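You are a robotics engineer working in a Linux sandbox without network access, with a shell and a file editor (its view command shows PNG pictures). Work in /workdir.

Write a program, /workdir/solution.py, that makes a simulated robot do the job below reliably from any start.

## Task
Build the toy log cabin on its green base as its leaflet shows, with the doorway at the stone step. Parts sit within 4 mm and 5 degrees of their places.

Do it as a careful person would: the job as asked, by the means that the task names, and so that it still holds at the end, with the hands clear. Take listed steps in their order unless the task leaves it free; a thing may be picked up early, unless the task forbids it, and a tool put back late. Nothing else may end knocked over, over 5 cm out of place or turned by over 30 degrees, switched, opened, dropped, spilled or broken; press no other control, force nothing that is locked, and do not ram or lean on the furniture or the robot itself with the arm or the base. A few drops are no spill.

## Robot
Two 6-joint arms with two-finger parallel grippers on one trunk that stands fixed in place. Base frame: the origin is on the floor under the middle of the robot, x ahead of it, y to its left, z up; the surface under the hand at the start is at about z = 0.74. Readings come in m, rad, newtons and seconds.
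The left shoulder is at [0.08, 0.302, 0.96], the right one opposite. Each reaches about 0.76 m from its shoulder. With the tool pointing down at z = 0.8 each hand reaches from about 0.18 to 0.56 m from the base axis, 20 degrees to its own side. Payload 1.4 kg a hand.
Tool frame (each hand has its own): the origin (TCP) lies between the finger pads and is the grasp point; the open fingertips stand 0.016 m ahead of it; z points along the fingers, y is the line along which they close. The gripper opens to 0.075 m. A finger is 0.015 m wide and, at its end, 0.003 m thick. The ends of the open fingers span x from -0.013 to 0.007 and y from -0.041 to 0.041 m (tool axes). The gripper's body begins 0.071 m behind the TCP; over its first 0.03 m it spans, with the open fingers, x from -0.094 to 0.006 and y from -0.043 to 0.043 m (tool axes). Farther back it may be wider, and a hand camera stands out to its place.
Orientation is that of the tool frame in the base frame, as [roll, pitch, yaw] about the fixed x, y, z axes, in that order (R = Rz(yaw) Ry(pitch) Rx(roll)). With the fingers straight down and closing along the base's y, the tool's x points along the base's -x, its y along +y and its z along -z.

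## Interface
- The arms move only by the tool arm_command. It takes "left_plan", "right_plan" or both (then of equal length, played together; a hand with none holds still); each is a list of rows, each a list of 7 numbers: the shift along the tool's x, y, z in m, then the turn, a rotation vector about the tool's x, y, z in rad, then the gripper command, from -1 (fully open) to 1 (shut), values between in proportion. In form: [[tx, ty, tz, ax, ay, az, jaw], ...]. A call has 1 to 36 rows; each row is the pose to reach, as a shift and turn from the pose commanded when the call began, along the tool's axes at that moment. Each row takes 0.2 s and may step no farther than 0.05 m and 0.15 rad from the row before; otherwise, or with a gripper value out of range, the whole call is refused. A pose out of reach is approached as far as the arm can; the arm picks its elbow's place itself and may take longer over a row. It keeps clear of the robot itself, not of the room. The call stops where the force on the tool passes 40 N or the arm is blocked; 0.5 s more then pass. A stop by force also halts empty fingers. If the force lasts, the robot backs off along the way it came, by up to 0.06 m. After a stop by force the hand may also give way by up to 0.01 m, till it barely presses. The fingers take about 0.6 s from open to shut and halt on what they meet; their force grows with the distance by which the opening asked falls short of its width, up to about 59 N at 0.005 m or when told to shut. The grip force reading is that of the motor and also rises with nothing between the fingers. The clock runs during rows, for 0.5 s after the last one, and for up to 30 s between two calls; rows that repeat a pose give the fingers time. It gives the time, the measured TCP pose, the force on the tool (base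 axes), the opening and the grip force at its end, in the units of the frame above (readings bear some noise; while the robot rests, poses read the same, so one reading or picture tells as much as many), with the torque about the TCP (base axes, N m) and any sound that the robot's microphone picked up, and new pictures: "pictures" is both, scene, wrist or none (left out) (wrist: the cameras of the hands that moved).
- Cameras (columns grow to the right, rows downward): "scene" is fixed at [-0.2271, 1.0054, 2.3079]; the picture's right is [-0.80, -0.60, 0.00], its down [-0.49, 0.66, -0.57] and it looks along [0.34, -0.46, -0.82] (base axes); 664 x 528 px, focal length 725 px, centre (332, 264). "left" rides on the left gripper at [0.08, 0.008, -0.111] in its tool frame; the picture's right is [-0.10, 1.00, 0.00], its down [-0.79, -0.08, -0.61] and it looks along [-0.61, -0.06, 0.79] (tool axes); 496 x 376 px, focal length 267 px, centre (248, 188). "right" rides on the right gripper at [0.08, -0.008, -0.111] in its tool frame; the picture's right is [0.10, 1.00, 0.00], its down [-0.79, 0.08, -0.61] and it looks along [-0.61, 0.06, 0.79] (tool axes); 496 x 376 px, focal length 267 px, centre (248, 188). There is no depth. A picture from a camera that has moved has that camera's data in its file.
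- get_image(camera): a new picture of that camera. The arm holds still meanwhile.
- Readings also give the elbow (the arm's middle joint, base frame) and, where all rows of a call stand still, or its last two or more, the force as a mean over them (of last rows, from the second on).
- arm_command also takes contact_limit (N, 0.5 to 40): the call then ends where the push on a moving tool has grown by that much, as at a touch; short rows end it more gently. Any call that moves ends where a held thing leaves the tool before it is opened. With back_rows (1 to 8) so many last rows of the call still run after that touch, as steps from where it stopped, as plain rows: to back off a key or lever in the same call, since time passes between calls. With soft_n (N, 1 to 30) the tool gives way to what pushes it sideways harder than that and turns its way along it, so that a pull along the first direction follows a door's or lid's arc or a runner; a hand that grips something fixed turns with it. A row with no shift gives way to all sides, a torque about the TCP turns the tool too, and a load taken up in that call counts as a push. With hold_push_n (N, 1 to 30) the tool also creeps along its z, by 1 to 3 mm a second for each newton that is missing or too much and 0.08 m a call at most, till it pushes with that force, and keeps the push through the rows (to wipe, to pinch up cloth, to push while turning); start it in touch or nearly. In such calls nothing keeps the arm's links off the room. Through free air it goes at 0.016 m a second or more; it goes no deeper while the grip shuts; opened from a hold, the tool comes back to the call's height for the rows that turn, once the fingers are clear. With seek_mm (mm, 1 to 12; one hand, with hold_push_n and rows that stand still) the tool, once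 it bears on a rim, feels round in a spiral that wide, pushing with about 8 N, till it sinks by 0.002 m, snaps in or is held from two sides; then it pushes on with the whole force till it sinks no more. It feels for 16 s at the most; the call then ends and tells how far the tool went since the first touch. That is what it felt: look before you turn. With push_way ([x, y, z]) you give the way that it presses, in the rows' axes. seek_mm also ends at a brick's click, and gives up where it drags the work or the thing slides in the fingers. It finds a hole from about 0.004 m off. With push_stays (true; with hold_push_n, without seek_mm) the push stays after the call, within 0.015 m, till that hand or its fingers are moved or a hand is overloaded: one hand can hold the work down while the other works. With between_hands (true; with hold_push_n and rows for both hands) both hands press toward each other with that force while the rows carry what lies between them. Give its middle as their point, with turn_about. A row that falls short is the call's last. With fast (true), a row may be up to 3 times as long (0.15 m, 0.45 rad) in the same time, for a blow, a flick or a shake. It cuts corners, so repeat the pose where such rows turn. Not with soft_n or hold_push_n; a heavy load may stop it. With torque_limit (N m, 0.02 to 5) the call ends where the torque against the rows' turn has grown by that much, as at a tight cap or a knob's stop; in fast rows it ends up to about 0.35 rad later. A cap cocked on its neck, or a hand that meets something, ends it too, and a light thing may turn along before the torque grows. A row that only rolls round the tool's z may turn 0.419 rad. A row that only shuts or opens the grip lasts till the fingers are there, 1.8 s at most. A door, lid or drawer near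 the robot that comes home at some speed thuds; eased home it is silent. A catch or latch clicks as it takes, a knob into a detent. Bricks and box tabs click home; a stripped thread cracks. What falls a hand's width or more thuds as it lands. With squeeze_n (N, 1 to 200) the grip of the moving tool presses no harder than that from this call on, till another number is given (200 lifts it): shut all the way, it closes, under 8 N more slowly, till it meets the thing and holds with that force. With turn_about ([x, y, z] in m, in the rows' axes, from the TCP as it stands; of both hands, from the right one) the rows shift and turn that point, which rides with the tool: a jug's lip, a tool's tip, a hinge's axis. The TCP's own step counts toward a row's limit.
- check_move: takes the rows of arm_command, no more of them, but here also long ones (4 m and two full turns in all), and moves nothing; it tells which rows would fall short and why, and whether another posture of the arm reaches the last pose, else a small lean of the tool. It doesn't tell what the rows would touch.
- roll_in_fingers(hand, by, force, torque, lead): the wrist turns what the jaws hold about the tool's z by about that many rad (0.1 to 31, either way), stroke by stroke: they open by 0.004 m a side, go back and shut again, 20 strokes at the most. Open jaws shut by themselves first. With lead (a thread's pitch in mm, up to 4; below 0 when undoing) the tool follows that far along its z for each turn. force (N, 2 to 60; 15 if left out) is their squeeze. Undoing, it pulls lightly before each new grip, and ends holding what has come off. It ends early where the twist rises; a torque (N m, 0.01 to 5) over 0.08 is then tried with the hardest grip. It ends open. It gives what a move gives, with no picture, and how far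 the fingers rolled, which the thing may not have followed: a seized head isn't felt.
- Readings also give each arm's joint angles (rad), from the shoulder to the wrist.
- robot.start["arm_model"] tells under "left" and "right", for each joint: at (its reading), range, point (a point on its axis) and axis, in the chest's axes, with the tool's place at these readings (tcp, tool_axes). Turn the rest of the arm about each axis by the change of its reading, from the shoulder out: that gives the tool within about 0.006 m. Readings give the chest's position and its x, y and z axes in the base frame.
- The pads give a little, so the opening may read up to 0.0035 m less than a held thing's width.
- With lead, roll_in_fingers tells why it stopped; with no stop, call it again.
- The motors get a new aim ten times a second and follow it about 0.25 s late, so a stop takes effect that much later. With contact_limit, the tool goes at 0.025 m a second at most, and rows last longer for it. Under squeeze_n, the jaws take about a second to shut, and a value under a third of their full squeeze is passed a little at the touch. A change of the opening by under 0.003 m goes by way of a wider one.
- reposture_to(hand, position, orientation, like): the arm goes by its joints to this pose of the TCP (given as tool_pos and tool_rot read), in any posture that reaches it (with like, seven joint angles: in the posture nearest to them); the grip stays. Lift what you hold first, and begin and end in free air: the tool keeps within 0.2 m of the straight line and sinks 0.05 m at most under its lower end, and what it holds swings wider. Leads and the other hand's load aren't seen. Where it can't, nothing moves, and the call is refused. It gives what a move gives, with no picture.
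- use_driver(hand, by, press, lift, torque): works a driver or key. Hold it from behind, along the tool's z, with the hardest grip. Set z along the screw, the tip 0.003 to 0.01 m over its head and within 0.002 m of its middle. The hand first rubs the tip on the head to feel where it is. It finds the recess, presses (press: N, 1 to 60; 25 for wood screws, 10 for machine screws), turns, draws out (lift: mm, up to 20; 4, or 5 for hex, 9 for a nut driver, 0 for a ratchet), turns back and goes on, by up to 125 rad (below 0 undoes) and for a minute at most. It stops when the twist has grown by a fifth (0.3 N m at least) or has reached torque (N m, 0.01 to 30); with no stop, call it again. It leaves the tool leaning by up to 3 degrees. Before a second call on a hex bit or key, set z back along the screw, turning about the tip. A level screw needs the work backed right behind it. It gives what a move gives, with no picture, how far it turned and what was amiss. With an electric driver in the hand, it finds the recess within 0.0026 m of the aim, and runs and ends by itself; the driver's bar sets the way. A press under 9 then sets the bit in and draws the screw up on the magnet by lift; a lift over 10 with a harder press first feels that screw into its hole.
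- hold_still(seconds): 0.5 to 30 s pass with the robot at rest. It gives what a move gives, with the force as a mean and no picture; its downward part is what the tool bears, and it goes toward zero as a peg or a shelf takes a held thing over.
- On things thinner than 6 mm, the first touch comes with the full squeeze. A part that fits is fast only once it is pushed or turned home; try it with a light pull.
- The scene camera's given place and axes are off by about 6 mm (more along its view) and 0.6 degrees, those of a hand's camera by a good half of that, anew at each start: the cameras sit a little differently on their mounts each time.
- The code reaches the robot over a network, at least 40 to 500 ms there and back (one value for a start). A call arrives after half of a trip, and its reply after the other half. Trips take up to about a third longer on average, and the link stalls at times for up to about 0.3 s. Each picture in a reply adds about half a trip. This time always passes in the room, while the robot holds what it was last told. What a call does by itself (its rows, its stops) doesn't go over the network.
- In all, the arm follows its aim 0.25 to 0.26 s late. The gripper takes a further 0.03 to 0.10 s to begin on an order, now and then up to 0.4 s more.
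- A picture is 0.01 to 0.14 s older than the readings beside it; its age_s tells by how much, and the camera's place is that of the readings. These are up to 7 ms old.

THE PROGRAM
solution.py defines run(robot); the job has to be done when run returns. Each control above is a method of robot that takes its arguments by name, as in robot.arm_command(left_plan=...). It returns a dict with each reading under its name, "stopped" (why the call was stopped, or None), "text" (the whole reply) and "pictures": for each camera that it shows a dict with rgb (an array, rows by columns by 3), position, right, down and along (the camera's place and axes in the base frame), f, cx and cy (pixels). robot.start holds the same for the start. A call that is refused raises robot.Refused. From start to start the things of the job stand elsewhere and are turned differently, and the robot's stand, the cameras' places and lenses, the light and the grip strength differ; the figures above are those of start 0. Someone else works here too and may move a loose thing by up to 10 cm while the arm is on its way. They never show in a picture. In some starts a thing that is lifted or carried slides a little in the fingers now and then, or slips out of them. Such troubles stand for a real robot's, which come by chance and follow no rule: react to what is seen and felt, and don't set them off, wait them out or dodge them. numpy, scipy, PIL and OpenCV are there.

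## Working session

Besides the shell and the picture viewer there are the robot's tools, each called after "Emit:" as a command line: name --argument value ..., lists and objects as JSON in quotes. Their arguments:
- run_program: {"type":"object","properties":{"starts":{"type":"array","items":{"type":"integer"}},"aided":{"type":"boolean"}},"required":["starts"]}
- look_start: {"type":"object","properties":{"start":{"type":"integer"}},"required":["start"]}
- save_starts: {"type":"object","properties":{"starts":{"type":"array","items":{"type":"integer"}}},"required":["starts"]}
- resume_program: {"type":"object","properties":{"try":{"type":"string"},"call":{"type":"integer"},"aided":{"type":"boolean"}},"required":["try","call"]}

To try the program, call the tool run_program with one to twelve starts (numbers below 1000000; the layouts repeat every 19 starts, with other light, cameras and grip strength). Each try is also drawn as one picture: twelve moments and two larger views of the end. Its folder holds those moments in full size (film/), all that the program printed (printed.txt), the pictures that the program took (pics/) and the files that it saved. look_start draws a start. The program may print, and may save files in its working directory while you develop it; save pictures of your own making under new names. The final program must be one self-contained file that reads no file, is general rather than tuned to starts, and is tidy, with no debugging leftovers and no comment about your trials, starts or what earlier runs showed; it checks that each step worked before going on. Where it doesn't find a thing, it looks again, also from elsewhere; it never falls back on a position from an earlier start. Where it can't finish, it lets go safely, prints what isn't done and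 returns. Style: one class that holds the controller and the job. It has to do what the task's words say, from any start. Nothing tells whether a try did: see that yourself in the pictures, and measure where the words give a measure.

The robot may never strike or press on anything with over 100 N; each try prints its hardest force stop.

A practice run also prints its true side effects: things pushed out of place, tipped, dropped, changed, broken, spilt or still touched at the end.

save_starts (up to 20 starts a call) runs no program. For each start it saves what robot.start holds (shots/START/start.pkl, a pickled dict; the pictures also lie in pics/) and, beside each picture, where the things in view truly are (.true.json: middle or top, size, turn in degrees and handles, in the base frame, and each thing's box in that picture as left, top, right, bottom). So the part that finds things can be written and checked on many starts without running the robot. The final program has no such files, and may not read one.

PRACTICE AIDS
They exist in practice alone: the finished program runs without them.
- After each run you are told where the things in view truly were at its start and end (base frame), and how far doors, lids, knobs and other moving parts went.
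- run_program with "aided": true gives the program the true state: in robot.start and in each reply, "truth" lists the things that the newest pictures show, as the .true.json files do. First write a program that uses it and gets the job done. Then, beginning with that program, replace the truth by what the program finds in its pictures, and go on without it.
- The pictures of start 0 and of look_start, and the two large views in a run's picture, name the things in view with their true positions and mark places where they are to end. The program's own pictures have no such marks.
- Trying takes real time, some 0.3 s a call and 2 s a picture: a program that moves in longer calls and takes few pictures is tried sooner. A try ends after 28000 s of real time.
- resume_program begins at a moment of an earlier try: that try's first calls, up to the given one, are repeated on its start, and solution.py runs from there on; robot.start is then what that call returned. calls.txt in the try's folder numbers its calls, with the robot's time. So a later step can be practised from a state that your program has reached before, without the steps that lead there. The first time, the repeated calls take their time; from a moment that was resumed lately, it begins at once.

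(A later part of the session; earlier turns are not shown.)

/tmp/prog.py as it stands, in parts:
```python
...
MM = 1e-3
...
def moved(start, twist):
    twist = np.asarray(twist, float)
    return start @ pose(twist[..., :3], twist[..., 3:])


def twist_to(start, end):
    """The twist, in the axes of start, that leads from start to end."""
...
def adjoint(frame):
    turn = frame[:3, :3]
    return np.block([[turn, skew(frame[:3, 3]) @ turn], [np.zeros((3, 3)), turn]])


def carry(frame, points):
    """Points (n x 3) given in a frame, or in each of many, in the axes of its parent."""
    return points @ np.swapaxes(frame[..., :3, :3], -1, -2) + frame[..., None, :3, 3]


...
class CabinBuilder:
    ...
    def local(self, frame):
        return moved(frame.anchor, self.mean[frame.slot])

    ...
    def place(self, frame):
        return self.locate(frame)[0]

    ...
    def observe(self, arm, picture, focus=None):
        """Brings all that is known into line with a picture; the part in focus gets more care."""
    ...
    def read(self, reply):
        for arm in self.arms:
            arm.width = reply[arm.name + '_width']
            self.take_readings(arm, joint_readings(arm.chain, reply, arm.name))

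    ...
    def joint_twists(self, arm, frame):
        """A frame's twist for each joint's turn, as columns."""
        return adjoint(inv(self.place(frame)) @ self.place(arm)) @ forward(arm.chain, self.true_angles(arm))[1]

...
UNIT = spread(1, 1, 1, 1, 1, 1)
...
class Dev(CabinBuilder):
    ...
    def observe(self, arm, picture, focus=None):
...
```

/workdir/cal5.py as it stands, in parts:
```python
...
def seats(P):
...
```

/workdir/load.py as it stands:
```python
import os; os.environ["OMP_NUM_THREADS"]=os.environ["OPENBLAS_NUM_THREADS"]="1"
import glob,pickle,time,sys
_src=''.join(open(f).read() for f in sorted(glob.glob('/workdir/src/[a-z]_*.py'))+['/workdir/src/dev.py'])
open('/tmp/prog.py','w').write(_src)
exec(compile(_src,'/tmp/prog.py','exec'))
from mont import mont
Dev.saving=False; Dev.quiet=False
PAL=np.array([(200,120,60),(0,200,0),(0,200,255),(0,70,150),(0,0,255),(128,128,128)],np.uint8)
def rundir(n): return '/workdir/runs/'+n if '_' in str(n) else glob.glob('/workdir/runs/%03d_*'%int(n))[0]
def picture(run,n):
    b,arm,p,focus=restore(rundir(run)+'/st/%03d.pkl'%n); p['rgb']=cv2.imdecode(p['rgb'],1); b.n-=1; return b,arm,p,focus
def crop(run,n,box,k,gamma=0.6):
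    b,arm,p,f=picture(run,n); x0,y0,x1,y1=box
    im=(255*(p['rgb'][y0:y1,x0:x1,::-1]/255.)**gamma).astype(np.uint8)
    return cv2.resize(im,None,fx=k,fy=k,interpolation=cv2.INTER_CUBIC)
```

```bash
cd /workdir; cat src/dev.py; cat ed.py sm.py seg.sh chk.py rf2.py
```

```text
# ---- development hooks ----
import io, os, pickle, time, traceback, types
UNIT = spread(1, 1, 1, 1, 1, 1)
np.set_printoptions(precision=1, suppress=True, linewidth=200)


def draw(rgb, s, k=2):
    im = cv2.resize(rgb[..., ::-1].astype(np.uint8), None, fx=k, fy=k, interpolation=cv2.INTER_CUBIC)
    for p, f, c in zip(s.pixels, s.found, s.edges.coloured):
        cv2.circle(im, tuple(((p * k - .5) * 8).astype(int).tolist()), 6, ((0, 255, 0) if c else (255, 255, 0)) if f else ((0, 0, 255) if c else (255, 0, 255)), -1, cv2.LINE_AA, 3)
    return im


class Saver(pickle.Pickler):
    def persistent_id(self, o):
        if o is Record: return ('R',)
        if isinstance(o, Record):
            for k, v in SHAPES.items():
                if o is v: return ('S', k)
            for i, v in enumerate(SEATS):
                if o is v: return ('T', i)


class Loader(pickle.Unpickler):
    def persistent_load(self, p):
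        return {'R': lambda: Record, 'S': lambda: SHAPES[p[1]], 'T': lambda: SEATS[p[1]], 'B': lambda: SHAPES['robot'], 'U': lambda: SHAPES['unseen']}[p[0]]()


class Spy:
    def __init__(s, robot): s.r, s.start, s.Refused, s.calls, s.last, s.log = robot, robot.start, robot.Refused, 0, robot.start, []
    def __getattr__(s, name):
        def call(**kw):
            r = getattr(s.r, name)(**kw); s.calls += 1
            if name != 'check_move': s.last = r
            s.log.append((s.calls, name, kw, {k: v for k, v in r.items() if k not in ('pictures',)}))
            return r
        return call


class Dev(CabinBuilder):
    n = 0; lines = None; saving = True; quiet = True
    def note(self, *a):
        def f(x):
            if isinstance(x, list) and x and isinstance(x[0], tuple): return ' '.join('%s:%s%s' % (y[0][:3], y[1], '/%s' % y[2] if y[2] > .03 else '') for y in x)
            if isinstance(x, np.ndarray) and x.shape == (2,): return str(x.round(3).tolist())
            return str(x)
        line = 'c%d p%d ' % (getattr(self.robot, 'calls', 0), self.n) + ' '.join(map(f, a))
        if self.lines is not None: self.lines.append(line)
        if self.saving: open('live.txt', 'a').write(line + '\n')
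        if not self.quiet: print(line)
    def state(self):
        return {k: (v.astype(np.float32) if k in ('table', 'interest') else v) for k, v in vars(self).items() if k not in ('robot', 'shown', 'first', 'last_view', 'lines', 'quiet', 'saving', 'survey')}
    def dump(self, name, *more):
        with open(name, 'wb') as f: Saver(f).dump((self.state(), *more))
    def checkpoint(self, seat):
        if self.saving: self.dump('st/seat%02d_c%d.pkl' % (self.seats.index(seat), self.robot.calls))
    def match(self, *a):
        r = super().match(*a)
        if getattr(self, 'first', None) is None: self.first = self.shown
        return r
    def observe(self, arm, picture, focus=None):
        self.n += 1; self.first = None
        if self.saving:
            p = dict(picture); p['rgb'] = cv2.imencode('.png', p['rgb'])[1]
            self.dump('st/%03d.pkl' % self.n, arm, p, focus)
        before = self.place(arm.hand); t = time.process_time()
        super().observe(arm, picture, focus)
        self.note('seen', arm.name, '%.1fs' % (time.process_time() - t), twist_to(before, self.place(arm.hand)) / UNIT, *(['held', twist_to(arm.held.anchor, self.local(arm.held)) / UNIT] if arm.held else []))
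        if self.saving and self.first is not None: cv2.imwrite('st/%03d.jpg' % self.n, draw(picture['rgb'], self.first)[:560])


def restore(path, robot=None):
    with open(path, 'rb') as f: state, *more = Loader(f).load()
    b = Dev.__new__(Dev); vars(b).update(state); b.robot = robot
    return b, *more


def run(robot):
    os.makedirs('st', exist_ok=True)
    spy = Spy(robot); pickle.dump({k: v for k, v in robot.start.items() if k != 'pictures'}, open('start.pkl', 'wb'))
    if RESUME:
        b = restore(RESUME, spy)[0]; spy.calls = int(RESUME.split('_c')[-1][:-4])
    else: b = Dev(spy)
    b.lines = []; t = time.time()
    try: b.run()
    except Exception: print(traceback.format_exc()[-1500:])
    finally:
        open('log.txt', 'w').write('\n'.join(b.lines) + '\n'); b.dump('end.pkl'); pickle.dump(spy.log, open('calls.pkl', 'wb'))
        print('pictures', b.n, 'calls', spy.calls, 'clock', spy.last['clock'], 'real', round(time.time() - t), 'parts', len(b.parts))
def sub(f,a,b,n=1):
    s=open('/workdir/src/'+f).read(); assert s.count(a)==n,(f,a,s.count(a)); open('/workdir/src/'+f,'w').write(s.replace(a,b))
def between(f,a,z,b):
    s=open('/workdir/src/'+f).read(); assert s.count(a)==1,(f,a,s.count(a)); i=s.index(a); j=s.index(z,i) if z else len(s)
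    open('/workdir/src/'+f,'w').write(s[:i]+b+s[j:])
import sys,re,glob
# one line per move: what was planned, how many calls it took, lowerings, centrings, trouble
for run in sys.argv[1:]:
    for d in sorted(glob.glob('/workdir/runs/%s*'%run)):
        L=open(d+'/log.txt').read().split('\n')[:-1]; print('==',d.split('/')[-1],L[-1].split()[:2])
        idx=[i for i,l in enumerate(L) if ' plan ' in l]+[len(L)-1]; out=[]
        for i,j in zip(idx,idx[1:]):
            seg=L[i:j]; c=int(L[j].split()[0][1:])-int(L[i].split()[0][1:]); cnt=lambda t:sum(' '+t in l for l in seg)
            m=re.match(r'c(\d+) p(\d+) plan (\w+) .*?(left|right) (\S+) .*\) (.*)',L[i])
            flags=''.join(' '+t+('x%d'%cnt(t) if cnt(t)>1 else '') for t in ('STOP','SLIPPED','forget','survey') if cnt(t))
            out.append('c%s %s%s %s>%s %dc%s%s%s'%(m[1],m[3][:3],m[4][0].upper(),m[5],m[6].replace('seat ','') if 'seat' in m[6] else 'spot',c,' L%d'%cnt('lower') if cnt('gripped') else ' NOPICK',' C%d'%(cnt('centre')-1) if cnt('centre')>1 else '',flags))
        print(' | '.join(out))
# seg RUN_startS cFROM cTO [pattern]
seg() { awk -v a=$2 -v b=$3 '{c=substr($1,2)+0; if (c>=a && c<=b) print}' /workdir/runs/$1/log.txt | grep -E " (${4:-plan|fit|refit|new|forget|survey|lower|aim|centre|seated|STOP|SLIPPED|gripped})" | cut -c1-${W:-190}; }
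from load import *
import re
# python3 chk.py RUN "basex basey yaw; kind x y z; ..."  -> true errors (cabin frame, mm) beside the program's own estimate
def chk(run,text=''):
    b=restore(rundir(run)+'/end.pkl')[0]; est={}
    for p in b.parts:
        if p.seat: est[p.seat]=(b.local(p)[:3,3]-p.seat.place[:3,3])/MM
    print(run,' '.join('%s%+.1f%+.1f'%(s.kind[:2],*est[s][:2]) for s in b.seats if s in est))
    if text:
        items=[x.split() for x in text.split(';')]; x,y,yaw=map(float,items[0]); B=pose((x*MM,y*MM,.74))@turned('z',yaw)@pose((0,.01,0)); out=[]
        for k,*v in items[1:]:
            q=carry(inv(B),np.array([list(map(float,v))])*MM)[0]/MM
            c=[s for s in SEATS if s.kind.startswith(k)]; at=lambda s:s.place[:3,3]/MM*([1,38.7/37.1,1] if k=='ro' else 1)
            s=min(c,key=lambda s:norm(at(s)-q)); out.append('%s true%+.1f%+.1f est%+.1f%+.1f'%(k,*(q-at(s))[:2],*est.get(s,(99,99))[:2]))
        print('    '+' | '.join(out))
if __name__=='__main__': chk(*sys.argv[1:])
from load import *
import re
np.set_printoptions(precision=1, suppress=True, linewidth=220, sign=' ', floatmode='fixed')
for d in sorted(glob.glob('runs/%s_*'%sys.argv[1])):
    if d.endswith('017_start2'): continue
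    L=open(d+'/log.txt').read().split('\n')[:-1]; seat=None
    for i,l in enumerate(L):
        if ' plan ' in l:
            seat=int(l.split()[-1]) if 'roof' in l and 'seat' in l else None; lab=l[l.index('('):l.index(')')+1]; k=0
        if seat and ' lower ' in l:
            n=int(l.split()[1][1:]); k+=1
            if k>3 or ' aim ' not in L[i+1] and k==1: continue
            b,arm,p,f=picture(d[5:],n); b.quiet=True; f.expected=0; b.observe(arm,p,f); S=b.seats[seat]; side=np.sign(S.place[1,3])
            q=min([q for q in b.parts if q.kind=='roof panel'],key=lambda q:norm((inv(b.place(b.base))@b.place(q))[:3,3]-S.place[:3,3]))
            P=inv(b.place(b.base))@b.place(q); P=P@min(q.solid.symmetries,key=lambda t:norm(twist_to(S.place,P@t)[3:]))
            G=b.seat_place(S); pts=np.array([(0,-side*33.25,0),(0,side*33.25,0)])*MM; e=(carry(P,pts)-carry(G,pts))/MM*[1,side,1]
            r=[q for q in b.parts if q.kind=='ridge beam'][0]; ry=(b.local(r)[1,3]-(G[1,3]-S.place[1,3]))/MM*side
            arm=[a for a in b.arms if not a.parked][0]; cam=(inv(b.place(b.base))@b.place(arm.camera))[:3,3]-S.place[:3,3]
            off=np.array(eval(l[l.index('['):l.index(']')+1]))
            print(d[5:].replace('start',''),'p%d'%n,k,'MISS' if ' aim ' in L[i+1] else ' ok ',lab.ljust(24),'cam',(cam*[1,side,1]*1000).round().astype(int),'x %.1f'%e[:,0].mean(),'top(out,up)',e[0,1:],'eave',e[1,1:],'ridge out %.1f'%ry,'pitch %.1f'%(twist_to(G,P)/UNIT)[4],'aimed',off,l.split()[-1])
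```

```bash
cd /workdir; cat src/a_geometry.py | sed -n 1,234p
```

```text
"""Builds the toy log cabin.

The hand cameras are matched against models of the parts, edge by edge. One Kalman filter
holds the places of the parts together with the errors of the arms and the camera mounts.
Each part is gripped so that both its pick and its place are in reach, steered over its seat
by sight, lowered, and checked after the fingers have let go.
"""
from collections import Counter, defaultdict
from contextlib import suppress
from functools import lru_cache
from itertools import accumulate, product

import cv2
import numpy as np
from numpy.linalg import inv, norm

MM = 1e-3
DEG = np.pi / 180
TABLE_Z, TABLE_FRONT = 0.74, 0.13
UP = np.array([0.0, 0.0, 1.0])
CROSS = np.cross(np.eye(3), np.eye(3)[:, None]).reshape(3, 9)


class Record:
    """Named values."""

    def __init__(self, **values):
        vars(self).update(values)


# Rigid motions. A pose is a 4 x 4 matrix, a twist is a shift followed by a rotation vector.

def skew(v):
    return (v @ CROSS).reshape(*v.shape, 3)


def unit(v):
    return v / np.maximum(norm(v, axis=-1, keepdims=True), 1e-12)


def pose(shift=(0, 0, 0), turn=(0, 0, 0)):
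    shift, turn = np.broadcast_arrays(np.asarray(shift, float), np.asarray(turn, float))
    angle, k = norm(turn, axis=-1)[..., None, None] / np.pi, skew(turn)
    result = np.tile(np.eye(4), (*shift.shape[:-1], 1, 1))
    result[..., :3, :3] += np.sinc(angle) * k + np.sinc(angle / 2) ** 2 / 2 * (k @ k)
    result[..., :3, 3] = shift
    return result


def turned(axis, degrees):
    return pose(turn=np.multiply.outer(np.asarray(degrees) * DEG, np.eye(3)['xyz'.index(axis)]))


def moved(start, twist):
    twist = np.asarray(twist, float)
    return start @ pose(twist[..., :3], twist[..., 3:])


def twist_to(start, end):
    """The twist, in the axes of start, that leads from start to end."""
    d = inv(start) @ end
    sine = (d[..., [2, 0, 1], [1, 2, 0]] - d[..., [1, 2, 0], [2, 0, 1]]) / 2
    cosine = (d[..., 0, 0] + d[..., 1, 1] + d[..., 2, 2] - 1) / 2
    angle = np.arctan2(norm(sine, axis=-1), cosine)
    return np.concatenate([d[..., :3, 3], unit(sine + 1e-15) * angle[..., None]], -1)


def adjoint(frame):
    turn = frame[:3, :3]
    return np.block([[turn, skew(frame[:3, 3]) @ turn], [np.zeros((3, 3)), turn]])


def carry(frame, points):
    """Points (n x 3) given in a frame, or in each of many, in the axes of its parent."""
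    return points @ np.swapaxes(frame[..., :3, :3], -1, -2) + frame[..., None, :3, 3]


def spread(x, y, z, roll, pitch, yaw):
    """A size for each way of moving, given in mm and degrees."""
    return np.array([x * MM, y * MM, z * MM, roll * DEG, pitch * DEG, yaw * DEG])


# Shapes: unions of convex pieces, drawn up in mm.

TABLE, GREEN, WOOD, BROWN, RED, GREY, STONE, FINGER, HIDDEN = range(9)


def piece(low, high, colour):
    """The convex solid between two polygons with matching corners."""
    low, high = np.array(low) * MM, np.array(high) * MM
    middle, count = (low + high).mean(0) / 2, len(low)
    sides = unit(np.cross(np.roll(low, -1, 0) - low, high - low))
    sides *= np.sign(((low - middle) * sides).sum(1))[:, None]
    cap = unit(np.cross(low[1] - low[0], low[2] - low[0]))
    cap = np.tile(cap * np.sign((high[0] - low[0]) @ cap), (count, 1))
    normals = np.vstack([sides, -cap[0], cap[0]])
    edges = np.stack([np.vstack([low, low, high]),
                      np.vstack([high, np.roll(low, -1, 0), np.roll(high, -1, 0)]),
                      np.vstack([sides, sides, sides]),
                      np.vstack([np.roll(sides, 1, 0), -cap, cap])], 1)
    return Record(corners=np.vstack([low, high]), normals=normals, edges=edges, colour=colour,
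                  offsets=(normals * np.vstack([low, low[0], high[0]])).sum(1))


def prism(outline, axis, span, colour, at=(0, 0, 0)):
    outline = np.array(outline, float)
    return piece(*[np.insert(outline, axis, end, 1) + at for end in span], colour)


def block(x, y, z, colour):
    return prism([(x[0], y[0]), (x[1], y[0]), (x[1], y[1]), (x[0], y[1])], 2, z, colour)


def both(size):
    return (-size, size)


def box_round(pieces):
    corners = np.vstack([p.corners for p in pieces]) / MM
    return block(*zip(corners.min(0), corners.max(0)), HIDDEN)


def shape(pieces, hulls=None, turns=2):
    """The hulls stand for the shape in tests for room, and the first of them is its bulk."""
    hulls = hulls or [box_round(pieces)]
    corners = np.unique(np.vstack([p.corners for p in pieces]).round(6), axis=0)
    bulk = corners[depth_in(hulls[0], corners) > -0.1 * MM]
    low, high = corners.min(0), corners.max(0)
    return Record(pieces=pieces, hulls=hulls, corners=corners, bulk=bulk, low=low, high=high,
                  edges=np.vstack([p.edges for p in pieces]), colour=pieces[0].colour,
                  symmetries=turned('z', np.arange(turns) * 360 / turns))


def depth_in(part, points):
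    """How deep each point lies inside a convex piece; below zero outside."""
    return (part.offsets - points @ part.normals.T).min(-1)


def log_pieces(half, notches, axis=0, at=(0, 0, 0), bottom=-99):
    """A round log with flats, and with notches from above and below."""
    cuts = [-half, *[notch + side for notch in notches for side in both(11.25)], half]
    pieces = []
    for i, span in enumerate(zip(cuts, cuts[1:])):
        top, corners = (4.75, 5) if i % 2 else (9.5, 9)
        angles = np.linspace(*np.arcsin(np.array([max(-top, bottom), top]) / 10.45), corners)
        side = 10.45 * np.c_[np.cos(angles), np.sin(angles)]
        pieces.append(prism(np.vstack([side, side[::-1] * [-1, 1]]), axis, span, WOOD, at))
    return pieces


def base_shape():
    plate = block(both(110), (-105, 85), (0, 20), GREEN)
    step = block(both(21.5), (-73.6, -54.4), (20, 26), STONE)
    path = block(both(12), (-104, -73.6), (20, 21), HIDDEN)
    sills = [log_pieces(67, both(40), 1, (x, 0, 22.2), -2.2) for x in both(55)]
    return shape([plate, step, path, *sills[0], *sills[1]], [plate, step, *map(box_round, sills)])


def gable_shape():
    slope = [(6.8, 4), (66.2, 4), (66.2, 15), (6.8, 49.4)]
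    lip = [(66.2, 4), (76, 4), (76, 18.5), (70, 21.7), (66.2, 15)]
    foot = [(51.3, 0), (76, 0), (76, 4), (51.3, 4)]
    pieces = [block(both(6.8), both(8.9), (4, 39.1), BROWN), block(both(28.7), both(8.9), (0, 4), BROWN)]
    pieces += [prism(np.array(outline) * [side, 1], 1, both(8.9), BROWN)
               for side in both(1) for outline in (slope, lip, foot)]
    half = np.array([(76, 0), (76, 19), (70, 22), (7, 50)])
    return shape(pieces, [prism(np.vstack([half, half[::-1] * [-1, 1]]), 1, both(8.9), HIDDEN)])


def ridge_shape():
    beam = [block(both(82), both(6), (3.8, 21.7), BROWN)]
    beam += [block(x, both(6), (0, 3.8), BROWN) for x in ((-82, -65.5), both(44.5), (65.5, 82))]
    peg = block(both(3.3), both(3.3), (21.7, 33.5), BROWN)
    return shape([*beam, peg], [box_round(beam), peg])


def roof_shape():
    ribs = [block((x - 2.7, x + 2.7), both(33.25), (4.8, 12.1), RED) for x in range(-76, 77, 38)]
    cleats = [block((x - 3.5, x + 3.5), both(27.6), (-6.4, 0), RED) for x in both(39.7)]
    return shape([block(both(82), both(33.25), (0, 4.8), RED), *ribs, *cleats])


def chimney_shape():
    pieces, cap = [block(both(10.9), both(10.9), (0, 25.9), GREY)], (25.9, 30.5)
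    for rim in ((4.15, 13), (-13, -4.15)):
        pieces += [block(rim, both(13), cap, GREY), block(both(4.15), rim, cap, GREY)]
    return shape(pieces, turns=4)


def stand_shape(outline, half):
    solid = [prism(outline, 1, both(half), HIDDEN)]
    return shape(solid, solid)


SHAPES = {'long log': shape(log_pieces(82, both(55))), 'medium log': shape(log_pieces(67, both(40))),
          'short log': shape(log_pieces(27, [0])), 'gable': gable_shape(), 'ridge beam': ridge_shape(),
          'roof panel': roof_shape(), 'chimney': chimney_shape(), 'base': base_shape(),
          'leaflet': stand_shape([(0, 0), (300, 0), (150, 285)], 215),
          'unseen': stand_shape([(0, 0), (600, 0), (160, 300)], 400),
          'robot': shape([block((-200, 170), both(440), (795, 855), HIDDEN)])}

# Sections of a finger: z, front x, back x, and inner and outer y beyond half the opening.
FINGER_SECTIONS = np.array([[16, 5.2, -5.1, 0, 2.6], [11.9, 5.5, -10.4, 0, 3.2],
                            [-10.6, 5.2, -29.2, 0.6, 7.5], [-30, 5.6, -43.3, 1.4, 15.2],
                            [-54, 4.9, -57, 2, 26]])


def finger_rings(width, side):
    return np.array([[(x, side * (y + width / MM / 2), z)
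                      for x, y in ((front, inner), (back, inner), (back, outer), (front, outer))]
                     for z, front, back, inner, outer in FINGER_SECTIONS])


@lru_cache(64)
def hand_shape(width):
    rings = [finger_rings(width, side) for side in both(1)]
    return shape([piece(a, b, FINGER) for ring in rings for a, b in zip(ring, ring[1:])]
                 + [block((-94, 7), both(75), (-100, -54), HIDDEN)])


@lru_cache(64)
def hand_balls(width):
    """Centres and radii of balls that stand for the hand in tests for room, the fingers first."""
    balls = []
    for side in both(1):
        rings = finger_rings(width, side) + [0, 0, 3]
        for ring in np.vstack([rings, (rings[1:-1] + rings[2:]) / 2]):
            count = int((ring[0, 0] - ring[1, 0]) / 8) + 2
            balls += [(*p, 0) for a, b in (ring[:2], ring[2:]) for p in np.linspace(a, b, count)]
    reach = max(43, width / MM / 2 + 20)
    balls += [(x, y, z, 11) for x in np.linspace(-86, -2, 6) for y in np.linspace(-reach, reach, 6)
              for z in (-72, -88)]
    balls += [(84, 0, -115, 19), (50, 0, -115, 10), (20, 0, -115, 10), (-44, 0, -130, 38)]
    return np.array(balls) * MM
```

```bash
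cd /workdir; python3 rf2.py 018 2>&1 | cut -c1-200
```

```text
018_38 p355 1 MISS (0, 0, 90, 20, 0, 0)     cam [  9 -56 147] x -1.2 top(out,up) [-0.0  0.7] eave [ 1.7  3.9] ridge out -0.5 pitch 0.6 aimed [ 0.1 -0.5] 0.89
018_38 p358 2  ok  (0, 0, 90, 20, 0, 0)     cam [ 12 -58 147] x 0.4 top(out,up) [-1.2  1.7] eave [ 0.5  4.8] ridge out -0.3 pitch -0.1 aimed [ 0.2  0.0] 0.7
018_39 p148 1 MISS (0, 0, 90, 40, 0, 0)     cam [ -8 -89 123] x 0.0 top(out,up) [-0.1  3.4] eave [-1.1  1.8] ridge out 0.4 pitch -0.6 aimed [ 0.9  1.1] 0.4
018_39 p153 2  ok  (0, 0, 90, 40, 0, 0)     cam [ -7 -86 125] x -0.1 top(out,up) [ 0.2  4.2] eave [-1.5  1.3] ridge out 0.5 pitch -0.1 aimed [-0.4 -0.8] 0.4
018_42 p291 1 MISS (0, -15, 90, 55, 0, 0)   cam [  11 -122  100] x -0.5 top(out,up) [ 3.0  4.5] eave [ 2.9  4.3] ridge out 0.4 pitch -0.7 aimed [-0.6  0.8] 0.74
018_42 p293 2 MISS (0, -15, 90, 55, 0, 0)   cam [  10 -121  101] x -0.8 top(out,up) [ 3.6  4.8] eave [ 3.3  4.4] ridge out 0.3 pitch -1.7 aimed [-0.2 -0.8] 0.75
018_42 p298 3  ok  (0, -15, 90, 55, 0, 0)   cam [  11 -122   98] x -0.5 top(out,up) [ 0.7  1.0] eave [ 0.0 -0.2] ridge out 0.1 pitch 0.2 aimed [-0.5  1.1] 0.76
018_44 p212 1 MISS (0, 0, 90, 40, 0, 0)     cam [ -8 158 -15] x -0.7 top(out,up) [ 1.2  1.1] eave [ 2.2  2.9] ridge out -0.4 pitch 0.8 aimed [-0.4  0.4] 0.76
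018_44 p215 2 MISS (0, 0, 90, 40, 0, 0)     cam [ -4 151 -13] x 2.4 top(out,up) [-4.2  9.4] eave [-4.5  8.9] ridge out -0.4 pitch 0.1 aimed [ 0.8 -0.9] 0.68
018_44 p218 3  ok  (0, 0, 90, 40, 0, 0)     cam [ -7 157 -22] x 0.4 top(out,up) [ 1.7  2.5] eave [ 1.2  1.6] ridge out -0.4 pitch 0.1 aimed [ 0.0 -0.1] 0.59
018_44 p325 1 MISS (0, 0, 90, 0, 0, 0)      cam [   8  132   91] x 0.9 top(out,up) [-2.1 10.1] eave [-2.1 10.0] ridge out 0.3 pitch -0.8 aimed [-0.2 -0.1] 0.77
018_44 p328 2 MISS (0, 0, 90, 0, 0, 0)      cam [   9  132   89] x 0.1 top(out,up) [-1.0  5.1] eave [-0.7  5.4] ridge out -1.0 pitch -1.3 aimed [-0.3 -0.1] 0.68
018_44 p332 3 MISS (0, 0, 90, 0, 0, 0)      cam [  11  125   99] x -0.1 top(out,up) [-3.6  7.7] eave [-2.0 10.8] ridge out -1.2 pitch -0.6 aimed [-0.3 -0.7] 0.67
018_44 p352 1 MISS (0, 0, 90, 55, 0, 0)     cam [  -3 -117   96] x -0.0 top(out,up) [ 5.1  6.8] eave [ 5.3  7.1] ridge out 3.0 pitch 1.4 aimed [-0.2 -1.1] 0.9
018_44 p356 2 MISS (0, 0, 90, 55, 0, 0)     cam [  -5 -120   98] x 0.3 top(out,up) [ 2.1  9.5] eave [ 0.5  6.8] ridge out 2.8 pitch 0.5 aimed [-0.3 -0.9] 0.76
018_44 p361 3 MISS (0, 0, 90, 55, 0, 0)     cam [  -5 -119   96] x 0.7 top(out,up) [ 2.6  8.6] eave [ 0.3  4.8] ridge out 3.4 pitch 1.3 aimed [ 0.8 -1.5] 0.83
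018_44 p402 1 MISS (0, -15, 90, 50, 0, 0)   cam [  -5 -127  116] x -1.5 top(out,up) [ 1.3  6.8] eave [-1.6  2.3] ridge out 2.1 pitch 0.6 aimed [-0.9  0.6] 0.82
018_44 p407 2 MISS (0, -15, 90, 50, 0, 0)   cam [  -6 -130  113] x -0.2 top(out,up) [ 0.5  7.5] eave [-1.9  3.6] ridge out 2.0 pitch 0.2 aimed [-1.4  1.9] 0.8
018_44 p411 3 MISS (0, -15, 90, 50, 0, 0)   cam [  -6 -130  113] x -0.1 top(out,up) [-0.3  7.1] eave [-3.1  2.6] ridge out 0.9 pitch 0.1 aimed [-0.3  0.4] 0.79
018_44 p423 1 MISS (0, 0, 90, 0, 0, 0)      cam [  10  132   89] x 4.8 top(out,up) [ 0.5  4.4] eave [ 1.9  7.1] ridge out -0.8 pitch -1.8 aimed [ 0.9 -0.3] 0.65
018_44 p426 2  ok  (0, 0, 90, 0, 0, 0)      cam [   9  129   88] x -0.0 top(out,up) [-0.5  0.2] eave [ 1.7  4.3] ridge out -0.6 pitch -0.1 aimed [-0.8 -0.9] 0.54
018_49 p303 1 MISS (-38, 0, 90, 40, 0, 0)   cam [-33 152 -18] x 0.8 top(out,up) [ 0.7  5.1] eave [ 0.8  5.2] ridge out -0.6 pitch -1.4 aimed [-0.5  1.1] 0.69
018_49 p306 2 MISS (-38, 0, 90, 40, 0, 0)   cam [-33 150 -16] x -0.1 top(out,up) [-1.3  6.8] eave [-1.4  6.7] ridge out -1.1 pitch -1.3 aimed [ 0.4 -0.7] 0.73
018_49 p309 3  ok  (-38, 0, 90, 40, 0, 0)   cam [-32 153 -18] x 0.3 top(out,up) [-0.5  0.2] eave [ 0.1  1.2] ridge out -1.6 pitch -0.1 aimed [-0.1 -1.0] 0.48
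018_50 p254 1 MISS (38, 0, 90, -10, 0, 0)   cam [-44 120 111] x 0.3 top(out,up) [-1.7  8.5] eave [-0.8 10.2] ridge out -0.3 pitch 0.0 aimed [ 0.2  0.7] 0.83
018_50 p258 2  ok  (38, 0, 90, -10, 0, 0)   cam [-44 121 107] x -1.6 top(out,up) [ 1.0  0.8] eave [ 2.7  3.9] ridge out -0.4 pitch 0.7 aimed [ 1.0 -0.7] 0.45
018_52 p208 1 MISS (0, 0, 90, 10, 0, 0)     cam [   8  145   64] x 0.4 top(out,up) [ 1.0  5.7] eave [ 1.9  7.3] ridge out -0.0 pitch 0.9 aimed [-0.4  1.0] 0.62
018_52 p212 2 MISS (0, 0, 90, 10, 0, 0)     cam [   8  140   72] x 0.8 top(out,up) [-2.2  8.4] eave [-0.3 12.0] ridge out 0.1 pitch 0.0 aimed [-0.2 -0.6] 0.6
018_52 p215 3 MISS (0, 0, 90, 10, 0, 0)     cam [   8  141   68] x -1.4 top(out,up) [-0.7  4.3] eave [ 1.1  7.7] ridge out 0.0 pitch 2.2 aimed [ 0.5 -0.6] 0.56
018_52 p238 1 MISS (0, 0, 90, 0, 0, 0)      cam [   9  130   84] x -0.5 top(out,up) [ 1.1  4.2] eave [ 2.2  6.2] ridge out -0.0 pitch 2.1 aimed [-0.3 -1.2] 0.78
018_52 p241 2 MISS (0, 0, 90, 0, 0, 0)      cam [   4  131   80] x -0.9 top(out,up) [ 0.2  6.0] eave [ 0.1  5.9] ridge out 0.0 pitch 1.0 aimed [ 0.2 -0.7] 0.82
018_52 p245 3  ok  (0, 0, 90, 0, 0, 0)      cam [   5  128   79] x -1.0 top(out,up) [-1.2  0.5] eave [-0.7  1.4] ridge out 0.3 pitch 0.3 aimed [ 0.7  0.8] 0.55
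018_54 p201 1 MISS (0, 0, 90, 0, 0, 0)      cam [   8  132   84] x -0.8 top(out,up) [-0.6  6.3] eave [-0.1  7.3] ridge out -0.3 pitch 1.1 aimed [-0.5  0.3] 0.56
018_54 p205 2  ok  (0, 0, 90, 0, 0, 0)      cam [   7  131   83] x -0.3 top(out,up) [ 0.3  0.3] eave [ 1.7  2.8] ridge out -0.1 pitch 0.2 aimed [ 0.2  0.3] 0.48
```

```bash
cd /workdir; cat > rf3.py <<'EOF'
from load import *
import re
np.set_printoptions(precision=1, suppress=True, linewidth=220, sign=' ', floatmode='fixed')
# state just before each press of a roof panel: clearances by the model, and the outcome
for d in sorted(glob.glob('runs/%s_*'%sys.argv[1])):
    if d.endswith('017_start2'): continue
    L=open(d+'/log.txt').read().split('\n')[:-1]; seat=None
    for i,l in enumerate(L):
        if ' plan ' in l:
            seat=int(l.split()[-1]) if 'roof' in l and 'seat' in l else None; k=0
        if seat and ' lower ' in l:
            n=int(l.split()[1][1:]); k+=1
            if k>3: continue
            out=[]
            for m in (n-1,n):
                b,arm,p,f=picture(d[5:],m); b.quiet=True
                if f: f.expected=0
                b.observe(arm,p,f); S=b.seats[seat]; side=np.sign(S.place[1,3])
                q=arm.held
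                P=inv(b.place(b.base))@b.place(q); P=P@min(q.solid.symmetries,key=lambda t:norm(twist_to(S.place,P@t)[3:]))
                if m<n:
                    arc=adjoint(b.place(q))@b.joint_twists(arm,q)[:,1]; W=b.place(b.base)@P
                    arc=adjoint(inv(W))@arc; arc/=(W[:3,:3]@arc[:3])[2]
                    P=moved(P,arc*(S.place[2,3]+.007-P[2,3]))
                g=sorted([b.local(x) for x in b.parts if x.kind=='gable'],key=lambda T:T[0,3]); r=[b.local(x) for x in b.parts if x.kind=='ridge beam'][0]
                cle=[min(abs(carry(inv(G),carry(P,np.array([(s*43.2,y,-6.4) for y in (-27,27)])*MM))[:,1]))/MM-8.9 for s,G in zip((-1,1),g)]
                top=abs(carry(inv(r),carry(P,np.array([(x,-side*33.25,0) for x in (-82,82)])*MM))[:,1])/MM-6
                eave=[66.2-abs(carry(inv(G),carry(P,np.array([(s*55,side*33.25,0)])*MM))[0,0])/MM for s,G in zip((-1,1),g)]
                t=twist_to(S.place,P)/UNIT
                out.append('cleat %s top %s eave %s steep %4.1f pitch %4.1f'%(np.array(cle),top,np.array(eave),-side*t[3],t[4])+(' z %.1f'%((P-S.place)[2,3]/MM) if m==n else ''))
            print(d[5:].replace('start',''),'p%d'%n,k,'MISS' if ' aim ' in L[i+1] else ' ok ',' -> '.join(out))
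EOF
python3 rf3.py 018 2>&1 | cut -c1-220
```

```text
018_38 p348 1  ok  cleat [ 3.4  3.8] top [ 2.6  3.2] eave [-0.3 -0.3] steep  0.9 pitch  0.1 -> cleat [ 3.9  3.2] top [ 0.8  0.9] eave [ 1.8  2.1] steep  1.4 pitch  0.1 z 1.4
018_38 p355 1 MISS cleat [ 2.6  4.4] top [ 2.7  2.4] eave [-1.0 -1.1] steep -2.9 pitch  0.1 -> cleat [ 1.8  5.7] top [ 3.3  2.1] eave [-1.6 -1.2] steep -3.1 pitch  0.5 z 2.1
018_38 p358 2  ok  cleat [ 2.8  4.5] top [ 2.1  1.1] eave [-0.6 -0.3] steep -3.2 pitch  0.7 -> cleat [ 3.5  3.9] top [ 1.3  1.5] eave [ 0.1 -0.5] steep -3.1 pitch -0.1 z 2.9
018_39 p148 1 MISS cleat [ 4.4  1.2] top [ 0.5  1.6] eave [ 2.2  1.9] steep  1.7 pitch -0.7 -> cleat [ 3.5  1.9] top [ 1.3  2.1] eave [ 1.5  1.2] steep  1.6 pitch -0.5 z 2.6
018_39 p153 2  ok  cleat [ 3.1  2.6] top [ 3.1  4.4] eave [ 0.2 -0.4] steep  2.7 pitch -0.2 -> cleat [ 3.6  1.8] top [ 1.8  2.1] eave [ 1.8  1.9] steep  2.9 pitch  0.0 z 2.7
018_39 p164 1  ok  cleat [ 3.0  2.4] top [ 3.0  2.7] eave [ 1.2  1.1] steep  1.2 pitch  0.1 -> cleat [ 4.7  1.5] top [ 3.6  4.0] eave [ 0.4  0.1] steep  0.8 pitch -0.6 z 1.9
018_40 p145 1  ok  cleat [ 1.7  4.0] top [ 2.7  1.5] eave [ 1.4  1.6] steep  1.6 pitch  0.0 -> cleat [ 2.0  4.0] top [ 2.5  1.6] eave [ 0.4  0.7] steep  1.3 pitch  0.3 z 1.0
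018_40 p153 1  ok  cleat [ 4.1  2.6] top [ 2.4  3.2] eave [ 0.3 -0.0] steep -0.6 pitch -0.9 -> cleat [ 5.4  1.8] top [ 4.3  4.2] eave [-1.3 -1.1] steep -0.7 pitch -1.3 z 1.3
018_42 p291 1 MISS cleat [ 4.9  0.6] top [ 1.0  2.3] eave [ 1.6  1.2] steep  0.9 pitch -0.5 -> cleat [ 3.7  1.6] top [ 4.1  5.5] eave [-2.3 -2.8] steep  0.2 pitch -0.9 z 4.3
018_42 p293 2 MISS cleat [ 4.2  1.2] top [ 3.1  4.5] eave [-0.8 -1.4] steep  0.7 pitch -1.1 -> cleat [ 3.3  1.7] top [ 4.0  7.1] eave [-2.1 -3.9] steep  0.4 pitch -1.9 z 4.4
018_42 p298 3  ok  cleat [ 4.3  1.1] top [ 0.4  0.8] eave [ 2.4  2.5] steep  1.5 pitch  0.0 -> cleat [ 3.5  2.8] top [ 3.0  2.8] eave [ 0.1  0.4] steep  1.2 pitch  0.0 z 0.1
018_42 p311 1  ok  cleat [ 4.7  1.5] top [ 1.9  2.2] eave [-0.0  0.0] steep -1.9 pitch  0.4 -> cleat [ 5.3  1.0] top [ 2.9  3.6] eave [-1.2 -0.9] steep -2.3 pitch  0.1 z 1.3
018_43 p143 1  ok  cleat [ 3.2  2.8] top [ 2.5  2.7] eave [ 0.1  0.3] steep  0.8 pitch -0.4 -> cleat [ 3.4  2.0] top [ 2.3  1.2] eave [ 0.7  1.6] steep  1.0 pitch -0.1 z 1.4
018_43 p150 1  ok  cleat [ 3.5  2.4] top [ 3.2  3.0] eave [-1.1 -1.1] steep -1.8 pitch -0.0 -> cleat [ 4.5  1.8] top [ 3.9  3.5] eave [-1.7 -1.6] steep -1.7 pitch -0.3 z 1.5
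018_44 p204 1  ok  cleat [ 3.1  3.0] top [ 2.8  3.3] eave [-1.0 -0.9] steep  0.1 pitch  0.1 -> cleat [ 3.3  3.5] top [ 1.5  2.0] eave [ 0.7  0.7] steep  0.4 pitch  0.1 z 0.6
018_44 p212 1 MISS cleat [ 2.1  4.7] top [ 3.4  2.3] eave [-0.8 -0.4] steep -1.4 pitch  0.7 -> cleat [ 1.9  5.0] top [ 4.4  3.6] eave [-1.9 -1.8] steep -1.7 pitch  0.9 z 2.0
018_44 p215 2 MISS cleat [ 3.7  3.4] top [ 1.9  0.8] eave [ 1.3  1.5] steep -1.4 pitch  0.4 -> cleat [ 4.2  1.5] top [-0.4 -2.0] eave [ 4.4  5.1] steep  0.5 pitch  0.2 z 9.2
018_44 p218 3  ok  cleat [ 2.4  3.8] top [ 4.1  3.8] eave [ 0.1 -0.2] steep  1.3 pitch  0.2 -> cleat [ 2.5  3.9] top [ 4.6  4.5] eave [-0.6 -1.1] steep  0.9 pitch  0.2 z 2.0
018_44 p283 1  ok  cleat [ 1.4  4.0] top [ 3.1  2.9] eave [-1.1 -0.5] steep -1.0 pitch -0.3 -> cleat [ 0.9  5.0] top [ 3.0  2.5] eave [-0.2  0.3] steep -0.3 pitch  0.2 z 0.1
018_44 p315 1  ok  cleat [ 4.2  3.8] top [ 2.3  1.7] eave [ 0.1  0.6] steep  0.9 pitch -0.4 -> cleat [ 6.2  1.7] top [ 2.8  2.7] eave [ 0.2  0.4] steep  1.4 pitch -0.4 z 1.0
018_44 p325 1 MISS cleat [ 1.4  2.9] top [ 1.9  1.1] eave [-0.4 -0.8] steep -3.0 pitch  0.1 -> cleat [ 2.5  1.4] top [-0.6  0.6] eave [ 3.5  1.4] steep  0.1 pitch -0.3 z 10.1
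018_44 p328 2 MISS cleat [ 1.8  1.6] top [ 3.4  1.3] eave [-0.5 -0.2] steep -0.8 pitch  0.1 -> cleat [ 2.1  0.1] top [ 3.3  1.6] eave [ 1.2  1.0] steep -0.4 pitch -0.9 z 5.2
018_44 p332 3 MISS cleat [ 1.5  0.5] top [ 2.0 -0.7] eave [ 1.0  1.2] steep -3.6 pitch  0.8 -> cleat [ 2.1  0.7] top [ 0.8 -0.9] eave [ 3.0  1.6] steep -3.0 pitch -0.0 z 9.2
018_44 p352 1 MISS cleat [ 2.0  1.1] top [-3.6  4.7] eave [-0.7 -0.7] steep  0.5 pitch -0.2 -> cleat [ 2.2  1.0] top [ 0.7  8.1] eave [-5.3 -4.6] steep -0.2 pitch  0.5 z 6.7
018_44 p356 2 MISS cleat [ 2.0  1.5] top [-4.2  5.0] eave [ 1.1  0.8] steep  2.6 pitch -1.8 -> cleat [ 2.5  1.1] top [-1.7  5.1] eave [-0.8  0.5] steep  2.7 pitch -0.5 z 7.8
018_44 p361 3 MISS cleat [ 2.9  0.5] top [-2.4  2.2] eave [ 0.5  1.8] steep  3.1 pitch -0.9 -> cleat [ 2.3  1.0] top [-0.2  3.2] eave [-1.0  1.1] steep  3.9 pitch  0.4 z 6.4
018_44 p402 1 MISS cleat [ 3.2  1.9] top [-1.3  1.4] eave [ 1.9  2.0] steep  2.5 pitch -0.4 -> cleat [ 2.4  2.3] top [-0.4  3.2] eave [ 1.8  2.0] steep  4.7 pitch -0.2 z 4.3
018_44 p407 2 MISS cleat [ 3.3  2.2] top [-1.1  0.7] eave [ 2.4  3.0] steep  3.3 pitch -0.1 -> cleat [ 4.1  1.4] top [-0.3  1.7] eave [ 2.0  2.5] steep  4.0 pitch -0.3 z 5.3
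018_44 p411 3 MISS cleat [ 4.7  1.5] top [ 1.0  2.8] eave [ 1.9  1.8] steep  4.2 pitch -0.3 -> cleat [ 4.3  2.0] top [ 0.2  1.8] eave [ 3.7  3.2] steep  4.5 pitch -0.1 z 4.6
018_44 p423 1 MISS cleat [ 4.6  1.5] top [ 1.6  2.0] eave [-0.2 -0.4] steep -3.0 pitch  0.2 -> cleat [ 8.3 -1.3] top [ 2.7  4.4] eave [-1.2 -2.3] steep -2.6 pitch -1.4 z 5.5
018_44 p426 2  ok  cleat [ 2.0  5.1] top [ 2.1  1.5] eave [-0.8 -0.5] steep -3.9 pitch  0.6 -> cleat [ 3.2  4.3] top [ 3.0  1.9] eave [-1.6 -1.1] steep -4.0 pitch  0.4 z 2.0
018_48 p169 1  ok  cleat [ 3.5  2.4] top [ 2.7  2.6] eave [ 0.6  0.6] steep  2.0 pitch  0.1 -> cleat [ 3.4  2.6] top [ 1.7  2.0] eave [ 1.5  1.4] steep  2.2 pitch  0.1 z 2.0
018_48 p176 1  ok  cleat [ 2.8  3.4] top [ 2.3  2.9] eave [-0.2 -0.7] steep -1.9 pitch -0.1 -> cleat [ 4.2  2.3] top [ 3.0  3.4] eave [-0.9 -1.2] steep -1.8 pitch -0.4 z 1.9
018_49 p295 1  ok  cleat [ 2.5  2.4] top [ 2.2  2.3] eave [ 0.9  1.4] steep  1.5 pitch  0.3 -> cleat [ 1.9  2.8] top [ 1.4  2.2] eave [ 1.2  1.2] steep  1.4 pitch  0.6 z 1.8
018_49 p303 1 MISS cleat [ 3.5  0.3] top [ 4.2  3.6] eave [-0.9 -1.0] steep -0.4 pitch -0.5 -> cleat [ 3.5 -0.2] top [ 3.3  4.0] eave [ 0.1 -0.9] steep -0.1 pitch -1.8 z 5.2
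018_49 p306 2 MISS cleat [ 2.3  1.1] top [ 2.3  1.2] eave [ 2.0  1.8] steep  0.1 pitch -0.4 -> cleat [ 2.5  0.6] top [ 2.1  2.1] eave [ 2.2  1.3] steep  0.2 pitch -1.6 z 6.7
018_49 p309 3  ok  cleat [ 2.3  1.0] top [ 2.8  2.2] eave [ 1.3  0.7] steep -0.6 pitch -0.4 -> cleat [ 3.0  1.2] top [ 4.3  2.7] eave [ 0.2  0.3] steep -1.0 pitch -0.5 z 0.7
018_50 p244 1  ok  cleat [ 3.3  2.7] top [ 2.0  2.0] eave [ 1.8  1.8] steep  1.2 pitch  0.2 -> cleat [ 3.7  2.3] top [ 1.9  2.1] eave [ 0.8  0.6] steep  1.0 pitch  0.0 z -0.1
018_50 p254 1 MISS cleat [ 3.1  3.2] top [ 1.3  0.8] eave [ 0.1  0.6] steep -2.4 pitch  0.3 -> cleat [ 3.6  2.7] top [ 1.1  0.9] eave [ 0.9  1.3] steep -1.7 pitch  0.1 z 9.2
018_50 p258 2  ok  cleat [ 2.2  3.7] top [ 3.3  3.4] eave [-2.1 -1.9] steep -2.8 pitch  0.7 -> cleat [ 2.4  4.4] top [ 3.7  3.6] eave [-2.5 -2.2] steep -3.1 pitch  0.7 z 2.2
018_52 p208 1 MISS cleat [ 1.5  3.5] top [ 3.0  3.0] eave [-1.3 -1.3] steep -2.0 pitch  0.2 -> cleat [ 1.3  3.7] top [ 3.9  3.0] eave [-2.0 -1.2] steep -1.6 pitch  0.9 z 6.5
018_52 p212 2 MISS cleat [ 0.8  4.1] top [ 0.2  0.4] eave [ 0.3  0.3] steep -3.9 pitch  0.6 -> cleat [ 1.9  3.1] top [-0.1  0.4] eave [ 0.7  0.5] steep -3.4 pitch  0.0 z 10.2
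018_52 p215 3 MISS cleat [ 0.1  5.0] top [ 1.8  1.4] eave [-1.3 -0.9] steep -3.9 pitch  0.7 -> cleat [-0.5  5.6] top [ 2.6  0.7] eave [-1.6 -0.1] steep -3.4 pitch  2.2 z 6.0
018_52 p238 1 MISS cleat [ 1.5  4.0] top [ 3.0  3.5] eave [-1.7 -1.5] steep -2.4 pitch  0.3 -> cleat [ 0.6  5.0] top [ 4.4  2.6] eave [-2.8 -1.0] steep -2.0 pitch  2.1 z 5.2
018_52 p241 2 MISS cleat [ 0.7  4.8] top [ 1.5  3.4] eave [ 0.4 -0.1] steep -0.1 pitch -0.5 -> cleat [ 0.3  5.1] top [ 2.4  2.5] eave [-0.2  0.6] steep  0.1 pitch  1.0 z 5.9
018_52 p245 3  ok  cleat [ 0.8  4.6] top [-0.5  0.6] eave [ 1.5  1.9] steep -1.2 pitch -0.3 -> cleat [ 1.5  5.2] top [ 0.2  1.3] eave [ 0.9  1.0] steep -0.9 pitch  0.2 z 0.9
018_54 p189 1  ok  cleat [ 3.2  2.6] top [ 1.5  2.7] eave [-1.1 -0.9] steep -2.1 pitch -0.2 -> cleat [ 1.9  4.0] top [ 1.4  2.3] eave [-0.8 -1.0] steep -2.2 pitch -0.3 z 1.2
018_54 p201 1 MISS cleat [ 1.5  5.2] top [ 2.5  1.5] eave [ 0.1  0.4] steep -1.3 pitch  0.5 -> cleat [ 1.2  5.3] top [ 3.2  1.0] eave [-0.3  1.1] steep -1.0 pitch  1.5 z 6.8
018_54 p205 2  ok  cleat [ 2.3  3.9] top [ 2.4  2.4] eave [-1.0 -0.9] steep -2.8 pitch  0.6 -> cleat [ 1.8  4.6] top [ 2.3  3.2] eave [-1.2 -1.5] steep -2.4 pitch  0.5 z 1.5
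```

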